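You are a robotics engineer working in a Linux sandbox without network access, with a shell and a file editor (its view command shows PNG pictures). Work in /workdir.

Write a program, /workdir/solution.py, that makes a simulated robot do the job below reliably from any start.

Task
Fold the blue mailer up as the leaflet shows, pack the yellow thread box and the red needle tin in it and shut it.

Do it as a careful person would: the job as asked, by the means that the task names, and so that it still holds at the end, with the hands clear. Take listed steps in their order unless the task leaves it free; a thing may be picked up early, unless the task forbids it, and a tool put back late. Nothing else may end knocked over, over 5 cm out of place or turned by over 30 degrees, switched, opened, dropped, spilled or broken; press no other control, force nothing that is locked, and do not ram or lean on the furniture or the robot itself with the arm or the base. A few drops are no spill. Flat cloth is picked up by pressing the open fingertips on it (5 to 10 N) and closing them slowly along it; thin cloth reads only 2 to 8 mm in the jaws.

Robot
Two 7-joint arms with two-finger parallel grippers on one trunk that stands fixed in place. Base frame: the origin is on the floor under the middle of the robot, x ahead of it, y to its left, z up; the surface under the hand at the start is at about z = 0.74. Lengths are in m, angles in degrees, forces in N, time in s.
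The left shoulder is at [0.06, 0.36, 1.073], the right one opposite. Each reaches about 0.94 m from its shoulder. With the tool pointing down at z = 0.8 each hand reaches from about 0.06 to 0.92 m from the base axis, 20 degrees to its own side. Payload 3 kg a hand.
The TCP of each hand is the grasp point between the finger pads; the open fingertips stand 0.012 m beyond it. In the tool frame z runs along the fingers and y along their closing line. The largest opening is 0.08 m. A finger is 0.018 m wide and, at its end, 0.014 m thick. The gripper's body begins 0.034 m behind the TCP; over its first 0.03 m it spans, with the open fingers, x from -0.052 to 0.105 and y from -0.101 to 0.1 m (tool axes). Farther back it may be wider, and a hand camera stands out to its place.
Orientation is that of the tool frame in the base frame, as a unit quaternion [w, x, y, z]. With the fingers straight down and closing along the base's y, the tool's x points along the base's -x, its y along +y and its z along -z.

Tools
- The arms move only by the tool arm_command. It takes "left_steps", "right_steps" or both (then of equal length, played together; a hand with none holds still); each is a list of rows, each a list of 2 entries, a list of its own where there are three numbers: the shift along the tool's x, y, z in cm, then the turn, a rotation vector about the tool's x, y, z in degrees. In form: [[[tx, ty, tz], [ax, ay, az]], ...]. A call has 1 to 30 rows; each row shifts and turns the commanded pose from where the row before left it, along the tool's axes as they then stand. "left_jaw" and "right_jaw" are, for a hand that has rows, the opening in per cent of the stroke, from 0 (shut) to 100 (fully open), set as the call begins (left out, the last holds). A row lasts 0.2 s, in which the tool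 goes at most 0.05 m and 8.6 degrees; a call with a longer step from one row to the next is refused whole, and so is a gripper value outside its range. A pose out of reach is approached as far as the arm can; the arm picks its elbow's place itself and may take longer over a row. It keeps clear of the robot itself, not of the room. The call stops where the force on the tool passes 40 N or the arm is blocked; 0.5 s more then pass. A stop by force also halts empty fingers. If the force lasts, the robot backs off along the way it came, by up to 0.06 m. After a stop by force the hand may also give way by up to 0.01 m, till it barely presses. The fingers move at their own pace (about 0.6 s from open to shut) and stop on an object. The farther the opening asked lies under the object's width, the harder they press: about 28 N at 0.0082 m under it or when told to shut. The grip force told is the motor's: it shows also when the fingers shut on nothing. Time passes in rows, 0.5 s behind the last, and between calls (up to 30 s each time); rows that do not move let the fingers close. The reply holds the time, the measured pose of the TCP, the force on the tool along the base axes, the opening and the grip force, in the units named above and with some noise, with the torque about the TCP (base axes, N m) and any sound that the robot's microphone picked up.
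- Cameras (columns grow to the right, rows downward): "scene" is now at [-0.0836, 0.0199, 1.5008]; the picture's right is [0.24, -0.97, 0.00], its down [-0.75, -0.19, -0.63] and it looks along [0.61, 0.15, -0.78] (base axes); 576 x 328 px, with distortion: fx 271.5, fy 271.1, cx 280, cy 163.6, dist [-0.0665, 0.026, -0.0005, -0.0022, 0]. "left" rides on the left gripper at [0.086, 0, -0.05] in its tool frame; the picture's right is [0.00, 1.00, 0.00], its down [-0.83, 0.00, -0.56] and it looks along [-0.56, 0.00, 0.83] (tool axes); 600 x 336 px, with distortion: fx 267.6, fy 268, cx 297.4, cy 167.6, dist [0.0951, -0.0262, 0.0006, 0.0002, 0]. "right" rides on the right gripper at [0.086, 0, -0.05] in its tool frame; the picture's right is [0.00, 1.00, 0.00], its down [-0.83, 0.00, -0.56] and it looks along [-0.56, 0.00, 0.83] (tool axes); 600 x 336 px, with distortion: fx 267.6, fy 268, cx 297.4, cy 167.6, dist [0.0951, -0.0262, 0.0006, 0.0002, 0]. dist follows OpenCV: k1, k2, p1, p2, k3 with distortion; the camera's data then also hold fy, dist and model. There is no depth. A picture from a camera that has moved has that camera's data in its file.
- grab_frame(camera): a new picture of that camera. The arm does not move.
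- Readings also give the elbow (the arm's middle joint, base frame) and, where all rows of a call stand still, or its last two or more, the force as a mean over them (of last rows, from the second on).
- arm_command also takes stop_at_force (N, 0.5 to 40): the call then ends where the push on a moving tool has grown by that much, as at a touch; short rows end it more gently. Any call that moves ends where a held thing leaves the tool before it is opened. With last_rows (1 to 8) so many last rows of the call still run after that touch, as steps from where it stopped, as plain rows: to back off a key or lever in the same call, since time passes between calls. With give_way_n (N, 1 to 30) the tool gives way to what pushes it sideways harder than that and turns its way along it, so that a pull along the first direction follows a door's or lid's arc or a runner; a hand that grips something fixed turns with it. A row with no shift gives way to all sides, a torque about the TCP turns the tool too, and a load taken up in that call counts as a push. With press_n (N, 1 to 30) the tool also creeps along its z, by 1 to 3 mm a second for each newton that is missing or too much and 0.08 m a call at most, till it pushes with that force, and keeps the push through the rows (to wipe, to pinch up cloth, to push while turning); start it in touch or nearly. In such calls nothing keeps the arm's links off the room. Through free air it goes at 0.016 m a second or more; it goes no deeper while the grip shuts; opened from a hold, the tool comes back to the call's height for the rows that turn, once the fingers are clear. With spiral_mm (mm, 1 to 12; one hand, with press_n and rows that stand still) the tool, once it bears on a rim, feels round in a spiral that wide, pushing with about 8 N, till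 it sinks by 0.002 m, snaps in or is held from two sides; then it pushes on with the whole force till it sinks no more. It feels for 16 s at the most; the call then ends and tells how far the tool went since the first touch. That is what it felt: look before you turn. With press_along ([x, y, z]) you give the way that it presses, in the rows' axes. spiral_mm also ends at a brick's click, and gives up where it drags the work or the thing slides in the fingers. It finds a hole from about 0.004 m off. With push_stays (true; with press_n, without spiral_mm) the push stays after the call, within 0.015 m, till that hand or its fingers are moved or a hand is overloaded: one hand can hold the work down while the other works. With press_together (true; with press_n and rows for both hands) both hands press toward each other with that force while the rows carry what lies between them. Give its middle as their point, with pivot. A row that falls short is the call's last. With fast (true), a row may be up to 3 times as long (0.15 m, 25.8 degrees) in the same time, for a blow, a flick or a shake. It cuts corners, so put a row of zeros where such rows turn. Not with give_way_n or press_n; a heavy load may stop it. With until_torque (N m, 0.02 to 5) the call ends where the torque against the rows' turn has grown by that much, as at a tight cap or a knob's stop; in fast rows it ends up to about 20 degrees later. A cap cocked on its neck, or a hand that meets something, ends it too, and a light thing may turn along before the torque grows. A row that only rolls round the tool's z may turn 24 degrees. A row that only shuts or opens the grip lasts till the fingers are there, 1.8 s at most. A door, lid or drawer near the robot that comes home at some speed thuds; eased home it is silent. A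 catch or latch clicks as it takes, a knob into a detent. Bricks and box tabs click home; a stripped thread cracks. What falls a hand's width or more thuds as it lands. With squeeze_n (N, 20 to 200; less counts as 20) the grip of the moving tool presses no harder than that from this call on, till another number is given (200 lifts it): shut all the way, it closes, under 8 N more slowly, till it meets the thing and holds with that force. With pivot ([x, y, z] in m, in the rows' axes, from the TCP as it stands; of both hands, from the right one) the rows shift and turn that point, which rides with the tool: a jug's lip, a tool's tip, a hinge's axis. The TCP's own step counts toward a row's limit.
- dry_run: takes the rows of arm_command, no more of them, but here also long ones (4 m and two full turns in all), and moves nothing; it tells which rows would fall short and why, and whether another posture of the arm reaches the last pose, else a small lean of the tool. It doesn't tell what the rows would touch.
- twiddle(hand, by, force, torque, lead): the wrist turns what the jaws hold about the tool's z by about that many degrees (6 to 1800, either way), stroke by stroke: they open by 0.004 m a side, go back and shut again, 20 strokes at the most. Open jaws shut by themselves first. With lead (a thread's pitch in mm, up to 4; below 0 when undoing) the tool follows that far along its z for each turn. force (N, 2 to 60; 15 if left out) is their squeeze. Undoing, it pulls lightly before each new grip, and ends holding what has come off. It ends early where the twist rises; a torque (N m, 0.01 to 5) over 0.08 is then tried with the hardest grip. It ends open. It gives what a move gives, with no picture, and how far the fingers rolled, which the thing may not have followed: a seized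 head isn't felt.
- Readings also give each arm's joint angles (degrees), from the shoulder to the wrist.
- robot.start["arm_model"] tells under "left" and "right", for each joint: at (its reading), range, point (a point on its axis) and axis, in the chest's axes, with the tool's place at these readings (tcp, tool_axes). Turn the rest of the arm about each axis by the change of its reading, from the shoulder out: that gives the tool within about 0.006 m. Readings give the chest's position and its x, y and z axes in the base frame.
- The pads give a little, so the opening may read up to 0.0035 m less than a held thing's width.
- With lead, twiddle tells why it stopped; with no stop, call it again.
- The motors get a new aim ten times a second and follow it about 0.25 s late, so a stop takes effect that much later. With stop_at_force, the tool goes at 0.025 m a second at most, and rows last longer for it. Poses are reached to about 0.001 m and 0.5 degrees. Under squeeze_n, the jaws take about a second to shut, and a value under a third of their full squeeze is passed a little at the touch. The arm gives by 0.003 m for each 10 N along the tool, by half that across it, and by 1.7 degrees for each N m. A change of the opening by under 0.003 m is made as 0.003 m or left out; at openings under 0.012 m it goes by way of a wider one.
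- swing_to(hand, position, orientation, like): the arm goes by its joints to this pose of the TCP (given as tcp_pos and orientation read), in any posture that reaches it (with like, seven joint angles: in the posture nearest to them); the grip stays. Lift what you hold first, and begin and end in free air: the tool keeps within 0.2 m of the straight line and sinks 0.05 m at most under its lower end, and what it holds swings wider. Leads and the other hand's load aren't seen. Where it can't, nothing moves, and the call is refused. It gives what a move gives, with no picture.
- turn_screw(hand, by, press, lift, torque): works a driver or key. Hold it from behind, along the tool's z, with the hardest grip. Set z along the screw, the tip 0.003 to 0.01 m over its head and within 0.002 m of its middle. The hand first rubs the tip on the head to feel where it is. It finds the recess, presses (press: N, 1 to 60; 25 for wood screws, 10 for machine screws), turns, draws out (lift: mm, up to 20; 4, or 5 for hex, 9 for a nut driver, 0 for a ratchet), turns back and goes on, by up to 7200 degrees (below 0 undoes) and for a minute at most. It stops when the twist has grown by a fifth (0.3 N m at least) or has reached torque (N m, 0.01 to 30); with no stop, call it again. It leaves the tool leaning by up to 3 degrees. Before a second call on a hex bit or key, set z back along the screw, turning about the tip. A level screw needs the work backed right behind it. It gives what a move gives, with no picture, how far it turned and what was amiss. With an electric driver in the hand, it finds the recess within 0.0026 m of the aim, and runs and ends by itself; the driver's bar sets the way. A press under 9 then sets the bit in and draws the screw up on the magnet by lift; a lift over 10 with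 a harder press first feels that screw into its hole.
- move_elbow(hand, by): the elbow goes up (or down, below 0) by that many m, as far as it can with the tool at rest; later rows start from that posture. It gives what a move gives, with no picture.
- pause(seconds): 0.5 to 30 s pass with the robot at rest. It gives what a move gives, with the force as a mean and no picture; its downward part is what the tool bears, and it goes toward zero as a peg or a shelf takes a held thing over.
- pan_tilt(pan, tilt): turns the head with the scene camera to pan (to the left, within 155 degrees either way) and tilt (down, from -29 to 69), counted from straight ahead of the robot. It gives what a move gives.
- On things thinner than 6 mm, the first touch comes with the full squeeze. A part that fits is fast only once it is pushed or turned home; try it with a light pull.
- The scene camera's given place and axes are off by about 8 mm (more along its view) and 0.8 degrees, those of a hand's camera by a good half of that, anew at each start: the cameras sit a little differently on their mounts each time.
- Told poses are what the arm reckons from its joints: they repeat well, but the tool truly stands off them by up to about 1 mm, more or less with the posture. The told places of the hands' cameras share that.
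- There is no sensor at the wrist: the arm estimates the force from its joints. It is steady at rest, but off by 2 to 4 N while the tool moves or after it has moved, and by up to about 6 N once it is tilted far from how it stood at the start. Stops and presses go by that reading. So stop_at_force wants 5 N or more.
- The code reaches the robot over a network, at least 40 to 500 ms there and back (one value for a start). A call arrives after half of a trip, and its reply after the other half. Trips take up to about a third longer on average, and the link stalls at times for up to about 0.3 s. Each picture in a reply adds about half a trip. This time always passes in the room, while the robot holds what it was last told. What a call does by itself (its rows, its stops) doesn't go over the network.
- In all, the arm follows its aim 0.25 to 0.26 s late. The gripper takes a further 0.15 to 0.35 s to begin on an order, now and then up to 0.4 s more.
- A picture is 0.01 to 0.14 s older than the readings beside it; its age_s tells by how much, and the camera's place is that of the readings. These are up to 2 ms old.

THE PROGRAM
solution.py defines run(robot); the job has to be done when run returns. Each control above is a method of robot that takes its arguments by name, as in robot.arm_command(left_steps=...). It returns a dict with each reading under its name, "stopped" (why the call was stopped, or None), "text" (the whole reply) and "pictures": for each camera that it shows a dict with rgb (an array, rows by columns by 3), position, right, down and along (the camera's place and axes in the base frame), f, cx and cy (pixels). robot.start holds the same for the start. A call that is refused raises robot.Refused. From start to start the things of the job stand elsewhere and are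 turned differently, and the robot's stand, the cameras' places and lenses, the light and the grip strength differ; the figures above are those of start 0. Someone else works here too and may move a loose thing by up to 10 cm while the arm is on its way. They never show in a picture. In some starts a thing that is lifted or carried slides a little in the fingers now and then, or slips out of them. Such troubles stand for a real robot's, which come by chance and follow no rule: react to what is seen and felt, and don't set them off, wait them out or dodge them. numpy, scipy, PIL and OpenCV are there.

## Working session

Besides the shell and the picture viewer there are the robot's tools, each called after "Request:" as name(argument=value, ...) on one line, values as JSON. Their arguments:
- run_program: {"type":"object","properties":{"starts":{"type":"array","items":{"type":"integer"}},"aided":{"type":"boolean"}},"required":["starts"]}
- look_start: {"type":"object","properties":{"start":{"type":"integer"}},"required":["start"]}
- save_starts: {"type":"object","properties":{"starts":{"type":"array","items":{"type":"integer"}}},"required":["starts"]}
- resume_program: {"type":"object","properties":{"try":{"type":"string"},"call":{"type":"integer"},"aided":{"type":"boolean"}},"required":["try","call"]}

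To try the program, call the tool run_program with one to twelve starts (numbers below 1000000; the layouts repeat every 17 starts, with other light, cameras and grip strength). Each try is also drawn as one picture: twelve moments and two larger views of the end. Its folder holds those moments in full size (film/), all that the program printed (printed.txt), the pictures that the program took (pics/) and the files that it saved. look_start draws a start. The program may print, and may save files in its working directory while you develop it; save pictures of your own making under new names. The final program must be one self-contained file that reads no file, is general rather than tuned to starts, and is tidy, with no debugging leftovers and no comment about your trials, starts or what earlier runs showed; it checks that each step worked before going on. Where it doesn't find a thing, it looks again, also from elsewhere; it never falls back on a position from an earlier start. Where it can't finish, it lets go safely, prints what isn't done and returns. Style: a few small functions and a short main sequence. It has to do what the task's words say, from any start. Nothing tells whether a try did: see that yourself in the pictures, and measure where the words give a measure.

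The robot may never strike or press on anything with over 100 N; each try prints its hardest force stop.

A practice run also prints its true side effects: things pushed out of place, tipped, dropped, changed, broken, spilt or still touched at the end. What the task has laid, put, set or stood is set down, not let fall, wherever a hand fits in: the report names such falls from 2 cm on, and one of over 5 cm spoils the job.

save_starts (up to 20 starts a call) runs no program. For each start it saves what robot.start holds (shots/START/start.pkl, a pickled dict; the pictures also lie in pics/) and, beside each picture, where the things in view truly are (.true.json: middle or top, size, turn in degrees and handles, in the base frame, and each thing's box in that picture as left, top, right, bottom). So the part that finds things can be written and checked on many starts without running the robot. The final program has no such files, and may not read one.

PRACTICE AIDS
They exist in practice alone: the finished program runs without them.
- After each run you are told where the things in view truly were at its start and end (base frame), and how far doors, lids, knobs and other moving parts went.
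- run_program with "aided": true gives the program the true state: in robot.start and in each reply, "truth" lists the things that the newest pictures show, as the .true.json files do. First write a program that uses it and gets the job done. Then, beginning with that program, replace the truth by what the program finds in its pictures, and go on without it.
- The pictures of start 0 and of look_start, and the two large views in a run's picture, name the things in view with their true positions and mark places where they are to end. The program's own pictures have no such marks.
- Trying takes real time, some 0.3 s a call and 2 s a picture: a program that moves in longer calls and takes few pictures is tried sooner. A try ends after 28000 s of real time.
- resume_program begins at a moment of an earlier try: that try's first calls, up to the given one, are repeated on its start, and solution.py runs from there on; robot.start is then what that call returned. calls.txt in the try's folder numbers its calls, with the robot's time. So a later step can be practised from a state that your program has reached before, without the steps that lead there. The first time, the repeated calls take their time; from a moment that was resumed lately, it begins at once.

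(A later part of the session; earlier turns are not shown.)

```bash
        self.place, self.mount = 1000 * np.array(picture["position"]), mount
        self.axes = np.column_stack([picture[key] for key in ("right", "down", "along")])
        red, _, blue = cv2.split(self.rgb)
        self.off_card = edge_distance(blue / 2 - red, blue - 1.9 * red > -15)

    def pixels(self, points):
        local = ((points - self.place) @ self.axes - self.mount[:3]) @ turn(self.mount[3:], 1)
        return local[..., :2] / np.maximum(local[..., 2:], 10) * np.diag(self.lens)[:2] + self.lens[:2, 2]

    def sample(self, image, points):
        """The image's values where these points of the room appear."""
        return map_coordinates(image, np.moveaxis(self.pixels(points)[..., ::-1], -1, 0), order=1, mode="nearest")

    def on_level(self, pixels, height):
        """The places at a height over the table that these pixels show."""
        rays = np.c_[pixels, np.ones(len(pixels))] @ np.linalg.inv(self.lens).T @ (self.axes @ turn(self.mount[3:], 1)).T
        eye = self.place + self.axes @ self.mount[:3]
        return eye + rays * (TABLE + height - eye[2]) / np.minimum(rays[:, 2:], -0.05)

    def log_colours(self):
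        return cv2.split(np.log(cv2.GaussianBlur(self.rgb, (3, 3), 0) + 12))


def edge_distance(tone, rough):
    """Signed distance in pixels from a region's edge, taken where the tone is halfway between its two sides."""
    rough, ring = cv2.medianBlur(rough.astype(np.uint8), 3), np.ones((3, 3))
    inner, outer = (cv2.GaussianBlur(tone * core, (0, 0), 3) / (cv2.GaussianBlur(core, (0, 0), 3) + 1e-6)
                    for core in (cv2.erode(mask, ring).astype(np.float32) for mask in (rough, 1 - rough)))
    share = np.clip((tone - outer) / np.maximum(inner - outer, 10), cv2.erode(rough, ring), cv2.dilate(rough, ring, iterations=2))
    fine = (cv2.resize(share, None, fx=3, fy=3) > 0.5).astype(np.uint8)
    outside, within = (np.clip(cv2.distanceTransform(mask, cv2.DIST_L2, 5) - 0.5, 0, 900) for mask in (1 - fine, fine))
    return cv2.resize(outside - within, tone.shape[::-1], interpolation=cv2.INTER_AREA) / 3


def silhouette(view, box, folds):
    """The points of each panel's border that the camera should see against something other than card."""
    placed, faces, world, facing = placed_panels(folds), {}, {}, {}
    mask = np.zeros(view.inside.shape, np.uint8)
    for name, points in BORDERS.items():
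        axes, offset = placed[name]
        over = (box.local(view.place) - offset) @ axes[:, 2] - CARD / 2
        faces[name] = np.c_[points, np.full(len(points), CARD * (over > 0))]
        world[name] = box.world(faces[name] @ axes.T + offset)
        facing[name] = abs(over) > 0.25 * np.linalg.norm(view.place - world[name].mean(0))
        cv2.fillPoly(mask, [np.round(16 * view.pixels(world[name])).astype(np.int32)], 1, shift=4)
    depth = cv2.distanceTransform(cv2.morphologyEx(mask, cv2.MORPH_CLOSE, np.ones((5, 5))), cv2.DIST_L2, 3)
    rim = (view.inside & (depth < 2)).astype(np.float32)
    return {name: faces[name][facing[name] & (view.sample(rim, world[name]) > 0.7)] for name in faces}


def misses(views, box, folds, outlines=None):
    """By how many pixels each point of the mailer's outline misses the card's edge in the pictures."""
    outlines = outlines or [silhouette(view, box, folds) for view in views]
    return np.concatenate([view.sample(view.off_card, box.world(in_place(points, folds)))
                           for view, points in zip(views, outlines)])


def agreement(views, box, folds):
    return np.sum(np.clip(1.5 - abs(misses(views, box, folds)) / 3, -0.4, 1))


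def share_on_edge(views, box, folds):
    hits = abs(misses(views, box, folds)) < 1.5
    return hits.sum() / max(len(hits), 300)


def fit_mailer(views, box, folds, free=(), mounts=()):
    """Shifts the mailer, bends its free creases and, if asked, corrects camera mounts till its outline matches."""
    first = np.r_[box.x, box.y, box.yaw, [folds.get(name, 0) for name in free], np.zeros(6 * len(mounts))]
    spread = np.r_[10, 10, 4, np.full(len(free), 4.0), np.tile([1, 1, 4, 0.3, 0.3, 0.3], len(mounts))]

    def unpack(values):
        for mount, correction in zip(mounts, values[3 + len(free):].reshape(-1, 6)):
            mount[:] = correction
        return Frame(*values[:3]), {**folds, **dict(zip(free, values[3:]))}

    def residuals(values, outlines, scale):
        """Misses count less and less beyond the scale, so that hidden edges don't pull."""
        miss = misses(views, *unpack(values), outlines)
        return np.r_[np.sign(miss) * np.sqrt(np.log1p((miss / scale) ** 2)), (values - first) / spread]

    values = first
    for scale in (10, 4, 1.5, 0.8) if mounts else (4, 1.5, 0.8):
        outlines = [silhouette(view, *unpack(values)) for view in views]
        values = least_squares(residuals, values, args=(outlines, scale), x_scale=spread, ftol=1e-3, max_nfev=25).x
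    return unpack(values)


def read_folds(views, box, folds, creases):
    """Tries each crease through its whole swing; another angle has to look clearly better than the expected one."""
    for name in creases:
        trials = [folds] + [{**folds, name: angle} for angle in range(-6, 115, 6)]
        folds = max(trials, key=lambda trial: agreement(views, box, trial) + 15 * (trial is trials[0]))
    return folds


def best_place(clues, guess, reach, swing, step):
    """The best place on a grid round a guess, and its score. A clue is (view, image, points that it rates)."""
    shifts = np.mgrid[-reach:reach + 1:step, -reach:reach + 1:step, 0:1].reshape(3, -1).T
    found = []
    for yaw in guess.yaw + np.linspace(-swing, swing, 2 * int(np.ceil(swing / step)) + 1):
        frame = Frame(guess.x, guess.y, yaw)
        score = sum(view.sample(image, frame.world(points) + shifts[:, None]).mean(1) for view, image, points in clues)
        found.append((score.max(), *(frame.origin + shifts[score.argmax()])[:2], yaw))
    return Frame(*max(found)[1:]), max(found)[0]


def search_mailer(views, box, folds, reach, swing):
    """The place round a guess where the mailer's outline and its inside best match the pictures."""
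    middles = in_place({name: np.c_[(points[::16] + points.mean(0)) / 2, np.ones(len(points[::16]))]
                        for name, points in BORDERS.items()}, folds)
    clues = []
    for view in views:
        outline = in_place(silhouette(view, box, folds), folds)
        if len(outline) > 120:
            clues += [(view, -np.minimum(abs(view.off_card), 10), outline[::4]), (view, -np.clip(view.off_card, 0, 10), middles)]
    return best_place(clues, box, reach, swing, 8)[0] if clues else box


def find_leaflet(view, near):
    """Where the leaflet's stand shows grey against the table, or None."""
    _, green, blue = view.log_colours()
    tone = np.clip(abs(green - blue), 0.05, 0.2) / 0.15

    def edge(out):
        half = [(-96 - out, 210 + out, 0), (96, 210 + out, 0), (-33 - 0.44 * out, 210 + out, 265 + 0.9 * out)]
        return border(half + [(u, -v, z) for u, v, z in half[::-1]], 20)

    for margin, grid in ((14, (320, 0, 14)), (6, (21, 6, 3))):
        near, contrast = best_place([(view, tone, edge(margin)), (view, -tone, edge(-margin))], near, *grid)
    return near if contrast > 0.12 else None


def find_item(view, item, near, reach, least=0.85):
    """Where the item lies flat with at least this share of its length and width in view, or None."""
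    red, green, blue = view.log_colours()
    hue = item.hue * (2 * green - red - blue)
    mask = ((hue - np.median(hue[view.inside]) > 0.38) & (red > blue) & view.inside).astype(np.uint8)
    mask = cv2.morphologyEx(cv2.morphologyEx(mask, cv2.MORPH_CLOSE, np.ones((5, 5))), cv2.MORPH_OPEN, np.ones((3, 3)))
    half = np.array([item.length, item.width]) / 2
    for patch in sorted(cv2.findContours(mask, cv2.RETR_EXTERNAL, cv2.CHAIN_APPROX_NONE)[0], key=cv2.contourArea, reverse=True):
        (x, y), sides, yaw = cv2.minAreaRect(view.on_level(patch[:, 0], CARD + item.height)[:, :2].astype(np.float32))
        place, shares = Frame(x, y, (yaw + 90 * (sides[0] < sides[1]) + 30) % 180 - 30), np.sort(sides)[::-1] / half / 2
        if np.hypot(x - near.x, y - near.y) < reach and least < shares.min() and shares.max() < 1.5:
            # The side faces widen the patch toward the camera, so its far edges are the ones to go by.
            return place.shifted(*np.clip(place.local(view.place)[:2] / half, -1, 1) * half * (1 - shares))
    return None
EOF
cat > job.py <<'EOF'


# ---------------------------------------------------------------- keeping track

class Job:
    """The robot and what it knows of the things on the table."""

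    def __init__(self, robot):
        self.robot, self.arms = robot, Arms(robot)
        self.mounts = {camera: np.zeros(6) for camera in CAMERAS}
        self.box, self.folds, self.leaflet, self.items = None, {}, None, {}

    def views(self, *cameras):
        return [View(self.robot.grab_frame(camera=name)["pictures"][name], self.mounts[name]) for name in cameras or CAMERAS]

    def look(self, *creases, reach=120, turns=(0,)):
        """Finds the mailer anew and reads these creases; returns how far it stood from where it was thought to be."""
        views, last = self.views(), self.box
        guesses = [last] + [search_mailer(views, Frame(last.x, last.y, last.yaw + by), self.folds, reach, 32) for by in turns]
        box = max((fit_mailer(views, guess, self.folds)[0] for guess in guesses), key=lambda box: agreement(views, box, self.folds))
        free = [name for name in creases if name in ("front", "back", "lid", "tuck")]
        box, folds = fit_mailer(views, box, read_folds(views, box, self.folds, creases), free)
        expect(share_on_edge(views, box, folds) > 0.4, "the mailer can't be made out")
        self.box, self.folds = Frame(box.x, box.y, (box.yaw + 60) % 360 - 60), folds
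        return box.distance(last)

    def fold(self, name):
        return self.folds.get(name, 0.0)

    def beside_leaflet(self, x, y, yaw=0.0):
        return Frame(self.leaflet.x + x, self.leaflet.y + y, yaw)

    def watch(self, hand, camera, out=170, height=240, box=None):
        """Takes a hand to where its camera has the mailer in view."""
        pose = (box or self.box).origin + (out * cos(camera), out * sin(camera), height), tool(camera)
        self.arms.go(hand, [pose])

    def left_away(self):
        return self.beside_leaflet(270, 40).pose((0, 0, 300), tool(120))

    def approach(self, hand, pose_at, height, gap):
        """Brings a hand to a pose over the mailer and looks again, till the mailer has stayed where it was."""
        for _ in range(4):
            self.arms.travel(hand, pose_at(self.box), height, gap)
            if self.look() < 8:
                return
        raise Trouble("the mailer doesn't stay put")

    def lower(self, hand, pose):
        expect(not self.arms.feel(hand, pose, force=10, step=5), f"something is in the {hand} hand's way")

    def hold_down(self, hand, u, v, axes, gap=80, force=20):
        """Presses a panel that lies on the table with the open fingertips."""
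        self.approach(hand, lambda box: box.pose((u, v, 130), axes), 150, gap)
        if hand == "left":
            self.arms.left_elbow_out(24)
        self.arms.go(hand, [self.box.pose((u, v, 12), axes)])
        self.arms.feel(hand, self.box.pose((u, v, 1), axes), step=1.0)
        self.arms.press(hand, [self.arms.aim[hand]] * 7, force, push_stays=True)

    def carry(self, grasp_at, *goals):
        """The right hand slides the mailer over the table by what it holds."""
        places = [self.box]
        for goal in goals:
            start, count = places[-1], max(abs(goal.yaw - places[-1].yaw) / 7, goal.distance(places[-1]) / 20)
            places += [Frame(*p) for p in np.linspace((start.x, start.y, start.yaw), (goal.x, goal.y, goal.yaw), 2 + int(count))[1:]]
        try:
            self.arms.go("right", [grasp_at(place) for place in places], step=30, holding=True)
        finally:
            tip, axes = self.arms.measured("right")
            self.box = min(places, key=lambda p: np.linalg.norm(grasp_at(p)[0] - tip) + 60 * np.linalg.norm(grasp_at(p)[1] - axes))
        expect(self.arms.gap("right") > 1.2, "the mailer slipped out of the fingers")


def survey(job):
    """Finds the blank and the leaflet, and learns from the blank how the cameras sit on their mounts."""
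    for pan in (None, 0, -20, 20):
        if pan is not None:
            job.robot.pan_tilt(pan=pan, tilt=48)
        scene = job.views("scene")
        box, _ = fit_mailer(scene, search_mailer(scene, Frame(620, -150), {}, 320, 56), {})
        if share_on_edge(scene, box, {}) > 0.4 and find_leaflet(scene[0], Frame(box.x - 200, box.y + 300)):
            break
    else:
        raise Trouble("the mailer and its leaflet are not in sight")
    views = []
    for left, right in (((90, 230, 300), (190, 110, 270)), ((70, 170, 270), (280, 170, 270))):
        job.watch("right", *right, box.shifted(-60))
        job.watch("left", *left, box.shifted(-60))
        views += job.views()
    box, _ = fit_mailer(views, box, {}, mounts=list(job.mounts.values()))
    expect(min(share_on_edge(views[i::3], box, {}) for i in (1, 2)) > 0.75, "the views of the blank disagree")
    job.box, job.leaflet = box, find_leaflet(scene[0], Frame(box.x - 200, box.y + 300))
    expect(job.leaflet, "the leaflet is not in sight")


def seek(job, item):
    """Looks for an item with the left camera: where it was last, then all over that side of the table."""
    tray = job.beside_leaflet(240, 50)
    last = job.items.get(item, tray)
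    spots = [(last.x, min(last.y, tray.y + 40) + 30, 90), (tray.x - 40, tray.y, 180), (tray.x, tray.y - 100, 90)]
    for x, y, camera in spots:
        job.arms.travel("left", Frame(x, y).pose((0, 0, 220), tool(camera)), 220, gap=80)
        place = find_item(job.views("left")[0], item, last, 350)
        if place:
            job.items[item] = place
            return place
    raise Trouble(f"the {item.name} is not in sight")


# ---------------------------------------------------------------- front and back walls

def on_face(r, angle):
    """(outward, up) of a point on the outer face of a panel that stands at this angle."""
    return r * cos(angle) + CARD / 2 * sin(angle), r * sin(angle) + CARD / 2 * (1 - cos(angle))


class FrontCrease:
    """Poses of the shut right fingers in the plane across the front crease: r outward from it, z up."""

    def __init__(self, job, v):
        self.arms, self.box, self.point = job.arms, job.box, np.array([WALL, v, 0.0])

    def at(self, r, z, lean=0.0):
        """The pose that puts the fingertips' inner corner at (r, z)."""
        axes = turn((0, 1, 0), lean) @ turn((1, 0, 0), 3) @ tool(270)
        return self.box.pose(self.point + (r + THICK * cos(lean), 0, z - THICK * sin(lean)), axes)

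    def kick_up(self):
        """Lifts the flat wall by friction on its edge, far enough that it stays off the table."""
        arms = self.arms
        arms.travel("right", self.at(70, 7), 60, gap=0)
        if arms.feel("right", self.at(70, -3)):
            self.point[2] = arms.height("right")
        if arms.feel("right", self.at(55, -0.5), force=7):
            self.point[0] += (arms.measured("right")[0] - self.at(62, 0)[0]) @ self.box.axes[:, 0]
        arms.go("right", [self.at(57, -1)], step=2)
        arms.go("right", [self.at(61 * cos(a) - 4.5, 61 * sin(a) - 1) for a in sweep(0, 48, 4)], step=6)
        arms.go("right", [self.at(66, 47), self.at(66, 9, 3)], step=20)

    def get_behind(self):
        self.arms.travel("right", self.at(70, 85), 85, gap=0)
        self.arms.go("right", [self.at(70, 10, 3)], step=20)

    def push_over(self, angle):
        """Takes the wall, which stands a little off the table, on the fingers' side and pushes it round."""
        way = [self.at(r, z, lean) for r, z, lean in ((56, 10, 5), (50, 22, 8), (41, 32, 11), (22, 44, 8))]
        self.arms.go("right", way + [self.at(*on_face(50, a)) for a in sweep(90, angle)], step=7)


def on_wall(box, swing=0.0):
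    """The right hand on the front wall while the base is swung up about the back crease."""
    lean = np.clip(swing - 100, 0, 30)
    tip = (-WALL + 2 * WALL * cos(swing) - 31 * sin(lean), -55, CARD / 2 + 2 * WALL * sin(swing) + 31 * cos(lean))
    return box.pose(tip, tool(270, lean, 180))


def bring_near(job):
    """Drags the blank, with the fingertips pressed on it, to where both hands reach it past the leaflet."""
    goal = Frame(min(678, job.leaflet.x + 280), job.leaflet.y - 380)
    for _ in range(4):
        if job.leaflet.x + 215 < job.box.x < 692 and abs(job.box.y - goal.y) < 38:
            return
        job.hold_down("right", -65, -10, tool(270, 5), force=12)
        job.arms.press("right", [job.arms.shifted("right", 1.35 * (goal.origin - job.box.origin))], 12, step=6)
        job.arms.lift_off("right", (0, 0, 30))
        job.box = Frame(goal.x, goal.y, job.box.yaw)
        job.watch("right", 280)
        job.look()


def take_front_wall(job):
    """The left hand holds the base down; the right one raises the front wall and grips it."""
    arms = job.arms
    job.hold_down("left", -45, 50, tool(135, np.interp(job.box.x - job.leaflet.x, (225, 260), (18, 24))))
    expect(job.look() < 15, "the blank has moved")
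    crease = FrontCrease(job, -45)
    crease.kick_up() if job.fold("front") < 20 else crease.get_behind()
    crease.push_over(122)
    job.folds["front"] = 58
    arms.go("right", [crease.at(10, 66), crease.at(30, 80)], step=20)
    tip, axes = on_wall(job.box)
    arms.go("right", [(tip + job.box.axes @ (12, 0, up), axes) for up in (50, 50, 50, 0)], gap=80)
    arms.go("right", [(tip, axes)] * 6, gap=0)
    expect(arms.gap("right") > 1.2, "the front wall did not come up")
    job.folds["front"] = 90
    arms.lift_off("left", (0, 0, 45))
    arms.go("left", [arms.shifted("left", job.box.axes @ (20, 60, 65)), job.left_away()])


def raise_walls(job):
    """Raises the front wall, then creases the back wall by swinging the base over the lid and back."""
    arms, leaflet = job.arms, job.leaflet
    if job.fold("back") > 55:
        return
    bring_near(job)
    take_front_wall(job)
    job.carry(on_wall, Frame(max(745, leaflet.x + 350), leaflet.y - 390))
    job.hold_down("left", -170, 60, tool(120, 20))
    box = job.box
    arms.go("right", [on_wall(box, a) for a in sweep(0, 108)], step=12, holding=True)
    arms.lift_off("left", box.axes @ (-25, 10, 45))
    arms.go("left", [box.pose((-112, 260, 310), tool(120)), job.left_away()])
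    arms.go("right", [on_wall(box, a) for a in sweep(108, 141)], step=8, holding=True)
    job.robot.pause(seconds=15)
    job.folds.update(front=38, back=69)
    arms.go("right", [on_wall(box, a) for a in sweep(141, 0)], step=14, holding=True)
    job.carry(on_wall, Frame(min(leaflet.x + 215, 628), leaflet.y - 375))
    arms.grip("right", 70)
    arms.go("right", [arms.at_height("right", 100)])
    job.watch("right", 285)
    job.look("back", "front")
    expect(job.fold("back") > 55, "the back wall does not stand")


def overfold_front(job):
    """Presses the front wall far over, so that it afterwards stands upright by itself."""
    arms = job.arms
    job.hold_down("left", 15, 195, tool(90, 20), gap=56)
    expect(job.look() < 15, "the mailer has moved")
    crease = FrontCrease(job, 45)
    crease.get_behind()
    crease.push_over(153)
    job.robot.pause(seconds=15)
    arms.go("right", [crease.at(*on_face(50, 120)), crease.at(10, 60), crease.at(30, 90)], step=30)
    job.folds.update({"front": 87, ("front ear", 1): -8, ("front ear", -1): -8})
    job.watch("right", 295)
    arms.lift_off("left", (0, 0, 45))
    job.look("front", "back")
    expect(job.fold("front") > 78, "the front wall does not stand")


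# ---------------------------------------------------------------- side walls

def on_front(box, side, up=0.0):
    """The left hand on the front wall, at the end away from the side that is worked on."""
    v, z, lean = (78, 36, 26) if side < 0 else (62, 33, 22)
    return box.pose((WALL, -side * (v + 0.4 * up), z + up), tool(-side * 90, lean))


def fork(box, side, u, w, z, lean=58):
    """The right hand reaching in from beside the box; w counts outward from the walls' ends."""
    return box.pose((u, side * (SIDE + w), z), tool(-side * 90, lean, side * 90))


def on_side(box, side, w=0.0, z=30.0, lean=14.0, u=38.0):
    """A hand astride a side wall."""
    return box.pose((u, side * (SIDE + w), z), tool(0, lean))


def over_rim(box, side, z=30.0, tilt=0.0):
    """The right hand upright on a side wall, or tilted in toward the box."""
    return box.pose((15, side * (SIDE + HALF * sin(tilt)), z), turn((1, 0, 0), side * tilt) @ tool(0))


def hold_front(job, side):
    job.approach("left", lambda box: on_front(box, side, 60), 150, 50)
    job.lower("left", on_front(job.box, side))
    expect(1.2 < job.arms.grip("left", 0) < 5.5, "the left hand missed the front wall")
    job.folds["front"] = 90
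    job.look("back")


def fold_ear(job, side, end):
    """One finger of the open right hand pushes in the ear of the front (1) or the back (-1) wall."""
    slope = 0 if end > 0 else 1 / np.tan(np.radians(job.fold("back")))
    first, gap = (-25, 80) if end > 0 else (-14, 56 + 31 * slope)

    def at(a, out=0.0):
        r, z = np.interp(a, (70, 110, 155), (42, 34, 27)), np.interp(a, (100, 140), (28, 19))
        ear = WALL + (z + 6) * slope - r * sin(a) + CARD / 2 * cos(a)
        finger = end * (ear - np.interp(a, (75, 105), (-THICK / 2, THICK / 2)))
        return fork(job.box, side, finger + (gap + THICK) / 2, r * cos(a) + CARD / 2 * sin(a) + 4.8 + out, z)

    job.arms.go("right", [at(first, 40), at(first)], gap=gap, step=30)
    job.arms.go("right", [at(a) for a in sweep(first, 152, 8)] + [at(152)] * 10, step=9)
    job.arms.go("right", [at(120), at(100, 80)], step=20)
    job.folds["front ear" if end > 0 else "back ear", side] = 85


def raise_flap(job, side):
    """The left hand tips the box so that the right one can get under the side flap and push it upright."""
    arms, box = job.arms, job.box

    def tip_up(start, end):
        arms.go("left", [on_front(box.tipped(-WALL, a), side) for a in sweep(start, end, 3)], step=20, holding=True)

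    def at(a):
        w, z = on_face(np.interp(a, (17, 60), (110, 88)), a)
        return fork(box, side, 80, w + 8, z - 7.6)

    arms.go("right", [fork(box, side, 80, 150, z, 45) for z in (40, 10)], gap=80, step=30)
    tip_up(0, 17)
    arms.go("right", [fork(box, side, 80, 125, 10, 45), fork(box, side, 80, 115, 25, 55)], step=10)
    tip_up(17, 0)
    arms.go("right", [at(a) for a in sweep(17, 60)], step=10)
    arms.go("right", [at(a) for a in sweep(60, 95)] + [at(95)] * 8, step=8)
    arms.go("right", [at(60), fork(box, side, 80, 140, 50)], step=20)
    job.folds["outer", side] = 46


def curl_flap(job, side):
    """One finger curls the side flap over the ears; the other ends outside the wall."""
    way = [on_side(job.box, side, w + 46.5, z, 20) for w, z in
           ((125, 113), (125, 65), (85, 77), (50, 95), (15, 105), (-10, 107), (-35, 102), (-50, 91), (-58, 76))]
    job.arms.go("right", [fork(job.box, side, 38, 170, 110, 30), way[0]], gap=66, step=30)
    job.arms.elbow_up("right")
    job.arms.go("right", way[1:2], step=30)
    job.arms.go("right", way[2:], step=10)


def prop_lid(job):
    """The left hand leaves the front wall and pushes the back wall upright by the lid's wing."""
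    box, axes = job.box, tool(90, 15, 50)

    def at(back, up=-22):
        return box.pose((-WALL + 38 - 167 * cos(back), 108, 167 * sin(back) + up), axes)

    job.arms.grip("left", 40)
    job.arms.go("left", [on_front(box, -1, 60), box.pose((30, 130, 210), axes), at(64, 45), at(64)], gap=80)
    job.arms.go("left", [at(back) for back in sweep(64, 93)], step=14)


def pinch_wall(job, side):
    """Closes the right hand on the rolled wall; a small lift lets the inner wall slip down into place."""
    arms, box = job.arms, job.box
    arms.go("right", [on_side(box, side, -8, 33)], step=4, gap=46)
    arms.go("right", [on_side(box, side, -3, 26.5)], step=3, gap=28)
    arms.go("right", [on_side(box, side, 0, 26.5)] * 7 + [on_side(box, side, 0, 40)], step=2, gap=0, loose=True)
    arms.go("right", [on_side(box, side, 0, 26.5)], step=3)
    expect(6 < arms.gap("right") < 19, "the side wall did not roll in")
    job.folds.update({(name, side): 90 for name in ("front ear", "back ear", "outer", "top", "inner")}, front=88, back=87)


def roll_wall(job, side):
    """Folds in one side's ears and rolls its wall over them; the right hand ends holding that wall."""
    arms = job.arms
    if job.fold(("inner", side)) > 80:
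        return
    hold_front(job, side)
    arms.travel("right", fork(job.box, side, 130, 100 if job.fold(("outer", side)) < 20 else 170, 50), 150, gap=80)
    if job.fold(("outer", side)) < 20:
        fold_ear(job, side, 1)
        fold_ear(job, side, -1)
        raise_flap(job, side)
        job.look(("outer", side))
        expect(job.fold(("outer", side)) > 25, "the side flap did not come up")
    curl_flap(job, side)
    if job.fold("back") < 82:
        prop_lid(job)
    arms.go("right", [on_side(job.box, side, w, z) for w, z in ((-11.5, 62), (-9.5, 50), (-7.5, 42))], step=6)
    arms.grip("left", max(40, arms.gap("left")))
    arms.go("left", [arms.shifted("left", (0, 30, 70)), job.left_away()])
    pinch_wall(job, side)


def click_home(job, side):
    """Pinches the rolled wall and presses its rim with the palm till the tabs click into their slots."""
    arms = job.arms

    def at(z, tilt=0.0):
        return over_rim(job.box, side, z, tilt)

    arms.heard = ""
    for _ in range(3):
        arms.grip("right", 13)
        arms.sync("right")
        arms.go("right", [at(27)], step=5)
        arms.feel("right", at(15), step=1.0)
        rim = arms.height("right")
        arms.grip("right", 0)
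        arms.go("right", [at(rim - 3, 4), at(rim - 3, 8)], step=2)
        arms.go("right", [at(rim - 4, 8)] * 3 + [at(rim + 2, 6), at(rim + 2), at(rim - 8)], gap=15, step=2)
        arms.go("right", [at(30)], step=4)
        if "click" in arms.heard:
            return
    raise Trouble("the tabs did not click home")


def lock_wall(job, side):
    """Clicks a rolled wall home. After the first one the box is turned round and brought to where it is packed."""
    arms = job.arms
    if arms.gap("right") > 19:
        job.approach("right", lambda box: on_side(box, side, -8, 90), 150, 66)
        job.lower("right", on_side(job.box, side, -7.5, 42))
        pinch_wall(job, side)
    if abs(job.box.yaw - 180) > 20:
        job.box = Frame(job.box.x, job.box.y, job.box.yaw - 360 * (job.box.yaw > 90))
        job.carry(lambda box: on_side(box, side), job.beside_leaflet(240, -400, job.box.yaw), job.beside_leaflet(280, -400, -180))
        job.box = Frame(job.box.x, job.box.y, 180)
    click_home(job, side)
    if side < 0:
        arms.go("left", [job.beside_leaflet(270, 140).pose((0, 0, 260), tool(120))])
        arms.grip("right", 0)
        tray = np.mean([place.y for place in job.items.values()])
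        job.carry(lambda box: over_rim(box, side), Frame(max(job.leaflet.x + 255, 630), min(-60, tray - 250), 180))
    arms.grip("right", 50)
    arms.go("right", [arms.at_height("right", 110)])
    job.watch("right", 255, 190, 250)
    job.look("lid", "tuck")


# ---------------------------------------------------------------- packing

def pick_up(job, item):
    """The left hand takes an item across its width."""
    arms, place = job.arms, seek(job, item)

    def grasp(up=0.0):
        return place.pose((0, 0, item.height - 6 + up), tool(0, 4))

    for _ in range(4):
        arms.travel("left", grasp(90), 110, gap=80)
        last, place = place, find_item(job.views("left")[0], item, place, 150)
        expect(place, f"the {item.name} has gone from under the hand")
        job.items[item] = place
        if np.linalg.norm(place.origin - last.origin) < 15:
            break
    arms.travel("left", grasp(35), 0)
    job.lower("left", grasp())
    arms.go("left", [grasp()] * 8, gap=0, squeeze_n=20)
    expect(abs(arms.gap("left") - item.width + 1) < 4, f"the hand missed the {item.name}")


def hold_offset(job, item):
    """How far the held item sticks out toward the camera beyond where it should, as seen against the card."""
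    hand = Frame(*job.arms.measured("left")[0][:2], job.box.yaw)
    bottom, reaches = job.arms.height("left") - item.height + 10, np.arange(15.0, 90)
    view, = job.views("left")
    bands = [view.sample(view.off_card, hand.world([(u, v, bottom) for v in range(-18, 19, 3)])) for u in reaches]
    return reaches[np.argmax(np.mean(np.array(bands) > 0, axis=1) < 0.2)] - item.length / 2


def is_packed(job, item):
    job.arms.travel("left", job.box.pose((10, item.v / 2, 150), tool(0, 4)), 150, gap=80)
    return find_item(job.views("left")[0], item, job.box, 75, least=0.6) is not None


def pack(job, item):
    """Lays an item in the box."""
    arms = job.arms
    pick_up(job, item)

    def at(u, z, v=item.v):
        return job.box.pose((u, v, z), tool(0, 4))

    arms.go("left", [arms.at_height("left", 45), at(20, 45, -230), at(20, 100, -190), at(20, 100), at(6, 92)], holding=True)
    expect(abs(arms.gap("left") - item.width + 1) < 4, f"the {item.name} slipped out of the fingers")
    expect(job.look() < 25, "the box has moved")
    u = np.clip(-hold_offset(job, item), -25, 25)
    arms.go("left", [at(u, 92)], holding=True)
    arms.feel("left", at(u, item.height - 7), step=5)
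    expect(arms.height("left") < 48, f"the {item.name} does not go into the box")
    arms.go("left", [arms.aim["left"]] * 5, gap=item.width + 9, squeeze_n=200)
    arms.go("left", [at(u, 90)])
    expect(is_packed(job, item), f"the {item.name} is not in the box")
    arms.go("left", [at(20, 150, -280)])


# ---------------------------------------------------------------- closing

def on_rim(box, side, z=36.0, w=0.0):
    return on_side(box, side, w, z, *((4, 25) if side < 0 else (14, 38)))


def hold_rim(job, hand, side):
    job.approach(hand, lambda box: on_rim(box, side, 85), 130, 40)
    job.lower(hand, on_rim(job.box, side))
    expect(6 < job.arms.grip(hand, 0) < 13, f"the {hand} hand missed the side wall")


def leave_rim(job, hand, side, out):
    job.arms.grip(hand, 40)
    job.arms.sync(hand)
    job.arms.go(hand, [job.arms.at_height(hand, 90), on_rim(job.box, side, 140, out)])


def fold_wing(job, side):
    """One hand holds the other side wall. A finger pushes the wing round, then the jaws press it onto the lid."""
    arms, (hand, holder), lean = job.arms, HANDS[::-side], 60
    hold_rim(job, holder, -side)

    def reach(u, v):
        return job.box.pose((u, side * v, 135), tool(side * 90, lean))

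    def at(a, out=0.0):
        r = np.interp(a, (60, 135), (40, 36))
        finger = -WALL + r * sin(a) - CARD / 2 * cos(a) + np.interp(a, (75, 105), (-THICK / 2, THICK / 2))
        return reach(finger - (56 + THICK) / 2, 87 + r * cos(a) + CARD / 2 * sin(a) + HALF * cos(lean) + out)

    arms.travel(hand, at(-20, 50), 140, gap=56)
    arms.go(hand, [at(-20)], step=30)
    arms.go(hand, [at(a) for a in sweep(-20, 135, 8)], step=9)
    arms.go(hand, [reach(-56, 65)] * 20, gap=14)
    arms.go(hand, [at(135)] * 3 + [at(100), at(95, 90)], gap=56, step=20)
    job.folds["wing", side] = 89
    job.look(("wing", side))
    expect(job.fold(("wing", side)) > 45, "a wing of the lid stays out")
    job.folds["wing", side] = 89
    if holder == "left":
        leave_rim(job, holder, -side, 130)


def turn_to_close(job):
    """Turns the box so that the right hand has its front and the left hand its back."""
    leaflet = job.leaflet
    if job.arms.gap("right") > 19:
        hold_rim(job, "right", 1)
    job.arms.go("left", [job.beside_leaflet(300, 60).pose((0, 0, 260), tool(180))])
    job.carry(lambda box: on_rim(box, 1), Frame(min(leaflet.x + 280, 700), min(-110, leaflet.y - 250), 270))
    leave_rim(job, "right", 1, 30)
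    job.watch("right", 315, 150, 260)
    job.look("lid", "tuck")


def along(length, angle, off=0.0):
    """(u, z) along a panel that leans forward by this angle, off outside its middle plane."""
    return np.array([length * sin(angle) - off * cos(angle), length * cos(angle) + off * sin(angle)])


def on_lid(length, lid, off=0.0):
    return (-WALL, RIM) + along(length, lid, off)


def on_tuck(length, lid, tuck, off=0.0):
    return on_lid(LID, lid) + along(length, lid + tuck, off)


def from_front(box, place, lean):
    """The right hand in the box's middle plane, closing along u."""
    return box.pose((place[0], 0, place[1]), tool(270, lean, 0))


def crease_tuck(job):
    """Grips the tuck and bends it against the lid, which leans back so that the table bears the load."""
    arms, first = job.arms, (job.fold("lid"), job.fold("tuck"))

    def at(lid, tuck, out=18.0, box=None):
        return from_front(box or job.box, on_tuck(out, lid, tuck), lid + tuck)

    job.approach("right", lambda box: at(*first, 80, box), 280, 60)
    job.lower("right", at(*first))
    expect(1.2 < arms.grip("right", 0) < 5.5, "the right hand missed the tuck")
    arms.go("right", [at(-min(0.6 * tuck, 24), tuck) for tuck in sweep(first[1], 114, 4)], step=8)
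    job.robot.pause(seconds=8)
    arms.go("right", [at(lid, 90 - lid) for lid in sweep(-24, 20, 4)], step=10)
    arms.grip("right", 50)
    job.folds.update(lid=5, tuck=61)
    arms.go("right", [at(20, 70, 75), (at(20, 70, 75)[0] + (0, 0, 90), at(20, 30)[1])], step=25)
    job.watch("right", 315, 150, 260)
    job.look("lid", "tuck")
    expect(job.fold("tuck") > 35, "the tuck did not take its crease")


def back_up(job):
    """The left hand's open fingers stand against the back wall and square the box up."""
    def at(u, box=None):
        return (box or job.box).pose((u - CARD / 2 - HALF * cos(43), 0, 53), tool(180, 43))

    job.approach("left", lambda box: at(-110, box), 150, 80)
    job.arms.left_elbow_out(47)
    job.arms.go("left", [at(-70)], step=10)
    job.arms.go("left", [at(-57.5)], step=3)
    job.box = job.box.shifted(1.5)


def shut_lid(job):
    """One finger bends the tuck under while the other brings the lid down over the front wall."""
    arms = job.arms
    back_up(job)

    def pushing(lid, tuck):
        lean = np.interp(tuck, (45, 80), (22, 0))
        return from_front(job.box, on_tuck(40, lid, tuck, CARD / 2) + along(35, lean - 90), lean)

    def tips(lid):
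        return on_lid(LID - 38, lid, CARD / 2), on_tuck(38, lid, 119, CARD / 2)

    def astride(lid):
        return from_front(job.box, np.mean(tips(lid), axis=0), lid - 30.5)

    def on_top(lid, lean):
        return from_front(job.box, tips(lid)[0] + along(gap / 2, lean + 90), lean)

    gap = np.linalg.norm(np.subtract(*tips(0)))
    arms.travel("right", pushing(6, 42), 250, gap=70)
    arms.go("right", [pushing(*folds) for folds in ((10, 62), (15, 78), (21, 92), (27, 106))], step=5)
    arms.go("right", [astride(30)] * 2, step=5, gap=gap)
    arms.go("right", [astride(lid) for lid in sweep(30, 68, 4)], step=7)
    arms.go("right", [on_top(71, 29), on_top(74, 21)], step=4)
    arms.go("left", [arms.shifted("left", job.box.axes @ (-60, 0, 60))])
    arms.go("right", [on_top(78, 10), on_top(85, 3)], step=4)
    arms.feel("right", on_top(96, 3), force=15)
    job.robot.pause(seconds=15)
    job.folds.update(lid=91, tuck=88)
    arms.go("right", [arms.at_height("right", 150)], step=15)
    arms.go("left", [job.left_away()])
    job.watch("right", 315, 150, 220)
    job.robot.pause(seconds=5)
    job.look("lid")
    expect(job.fold("lid") > 86, "the lid does not stay shut")


# ---------------------------------------------------------------- the sequence

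def let_go(job):
    """Sets down what the left hand carries, opens both hands and takes them up out of the way."""
    arms = job.arms
    for hand in HANDS:
        try:
            arms.sync(hand)
            if 40 < arms.gap(hand) < 56 and arms.state[hand + "_finger_force"] > 8:
                arms.feel(hand, arms.at_height(hand, 8), step=5)
            arms.grip(hand, min(80, max(40, arms.gap(hand) + 10)), loose=True, squeeze_n=200)
            arms.lift_off(hand, -60 * arms.aim[hand][1][:, 2], step=15)
            arms.go(hand, [arms.at_height(hand, max(260, arms.height(hand)))], step=30, loose=True)
        except Trouble as trouble:
            print(f"The {hand} hand could not get clear: {trouble}.")
        arms.sync(hand)


def start_over(job):
    """After a mishap: hands clear, then a fresh look at the mailer."""
    let_go(job)
    if job.leaflet:
        job.arms.travel("left", job.left_away(), 300)
        job.arms.travel("right", (job.box.origin + (60, -160, 280), tool(290)), 280, gap=80)
        job.arms.elbow_up("right")
        job.look("back", "front", "lid", "tuck", reach=200, turns=(0, -60, 60))


def attempt(job, step, *arguments):
    """Does a step, starting it over when it goes wrong; tells whether it got done."""
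    for tries in range(4):
        try:
            if tries:
                start_over(job)
            step(job, *arguments)
            return True
        except (Trouble, job.robot.Refused) as trouble:
            print(f"{step.__name__}: {trouble}.")
    return False


STEPS = [
    ("finding the mailer", survey),
    *((f"finding the {item.name}", seek, item) for item in ITEMS),
    ("raising the front and back walls", raise_walls),
    ("setting the front wall upright", overfold_front),
    ("rolling in the first side wall", roll_wall, -1),
    ("locking the first side wall", lock_wall, -1),
    ("rolling in the second side wall", roll_wall, 1),
    ("locking the second side wall", lock_wall, 1),
    *((f"packing the {item.name}", pack, item) for item in ITEMS),
    ("folding in the first wing", fold_wing, 1),
    ("folding in the second wing", fold_wing, -1),
    ("turning the box", turn_to_close),
    ("creasing the tuck", crease_tuck),
    ("shutting the lid", shut_lid),
]


def run(robot):
    job = Job(robot)
    for number, (_, step, *arguments) in enumerate(STEPS):
        if not attempt(job, step, *arguments):
            let_go(job)
            print("Not done:", ", ".join(name for name, *_ in STEPS[number:]))
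            return
    print("The mailer is folded, packed and shut.")
EOF
cat core.py eyes.py job.py > solution.py; python3 -c "import solution"; wc -l solution.py
```

```text
1082 solution.py
```

```bash
cd /workdir; ls; wc -l core.py eyes.py job.py solution.py
```

```text
check.py
clear.py
core.py
dev.py
devlog.py
eyes.py
fake.py
job.py
joints.txt
lg.sh
log.txt
model.py
old
pics
runs
shots
solution.py
stages.py
start0
view.py
vt.py
vt2.py
vt3.py
vt4.py
vt5.py
vt6.py
vt7.py
vt8.py
whole.py
  253 core.py
  159 eyes.py
  670 job.py
 1082 solution.py
 2164 total
```

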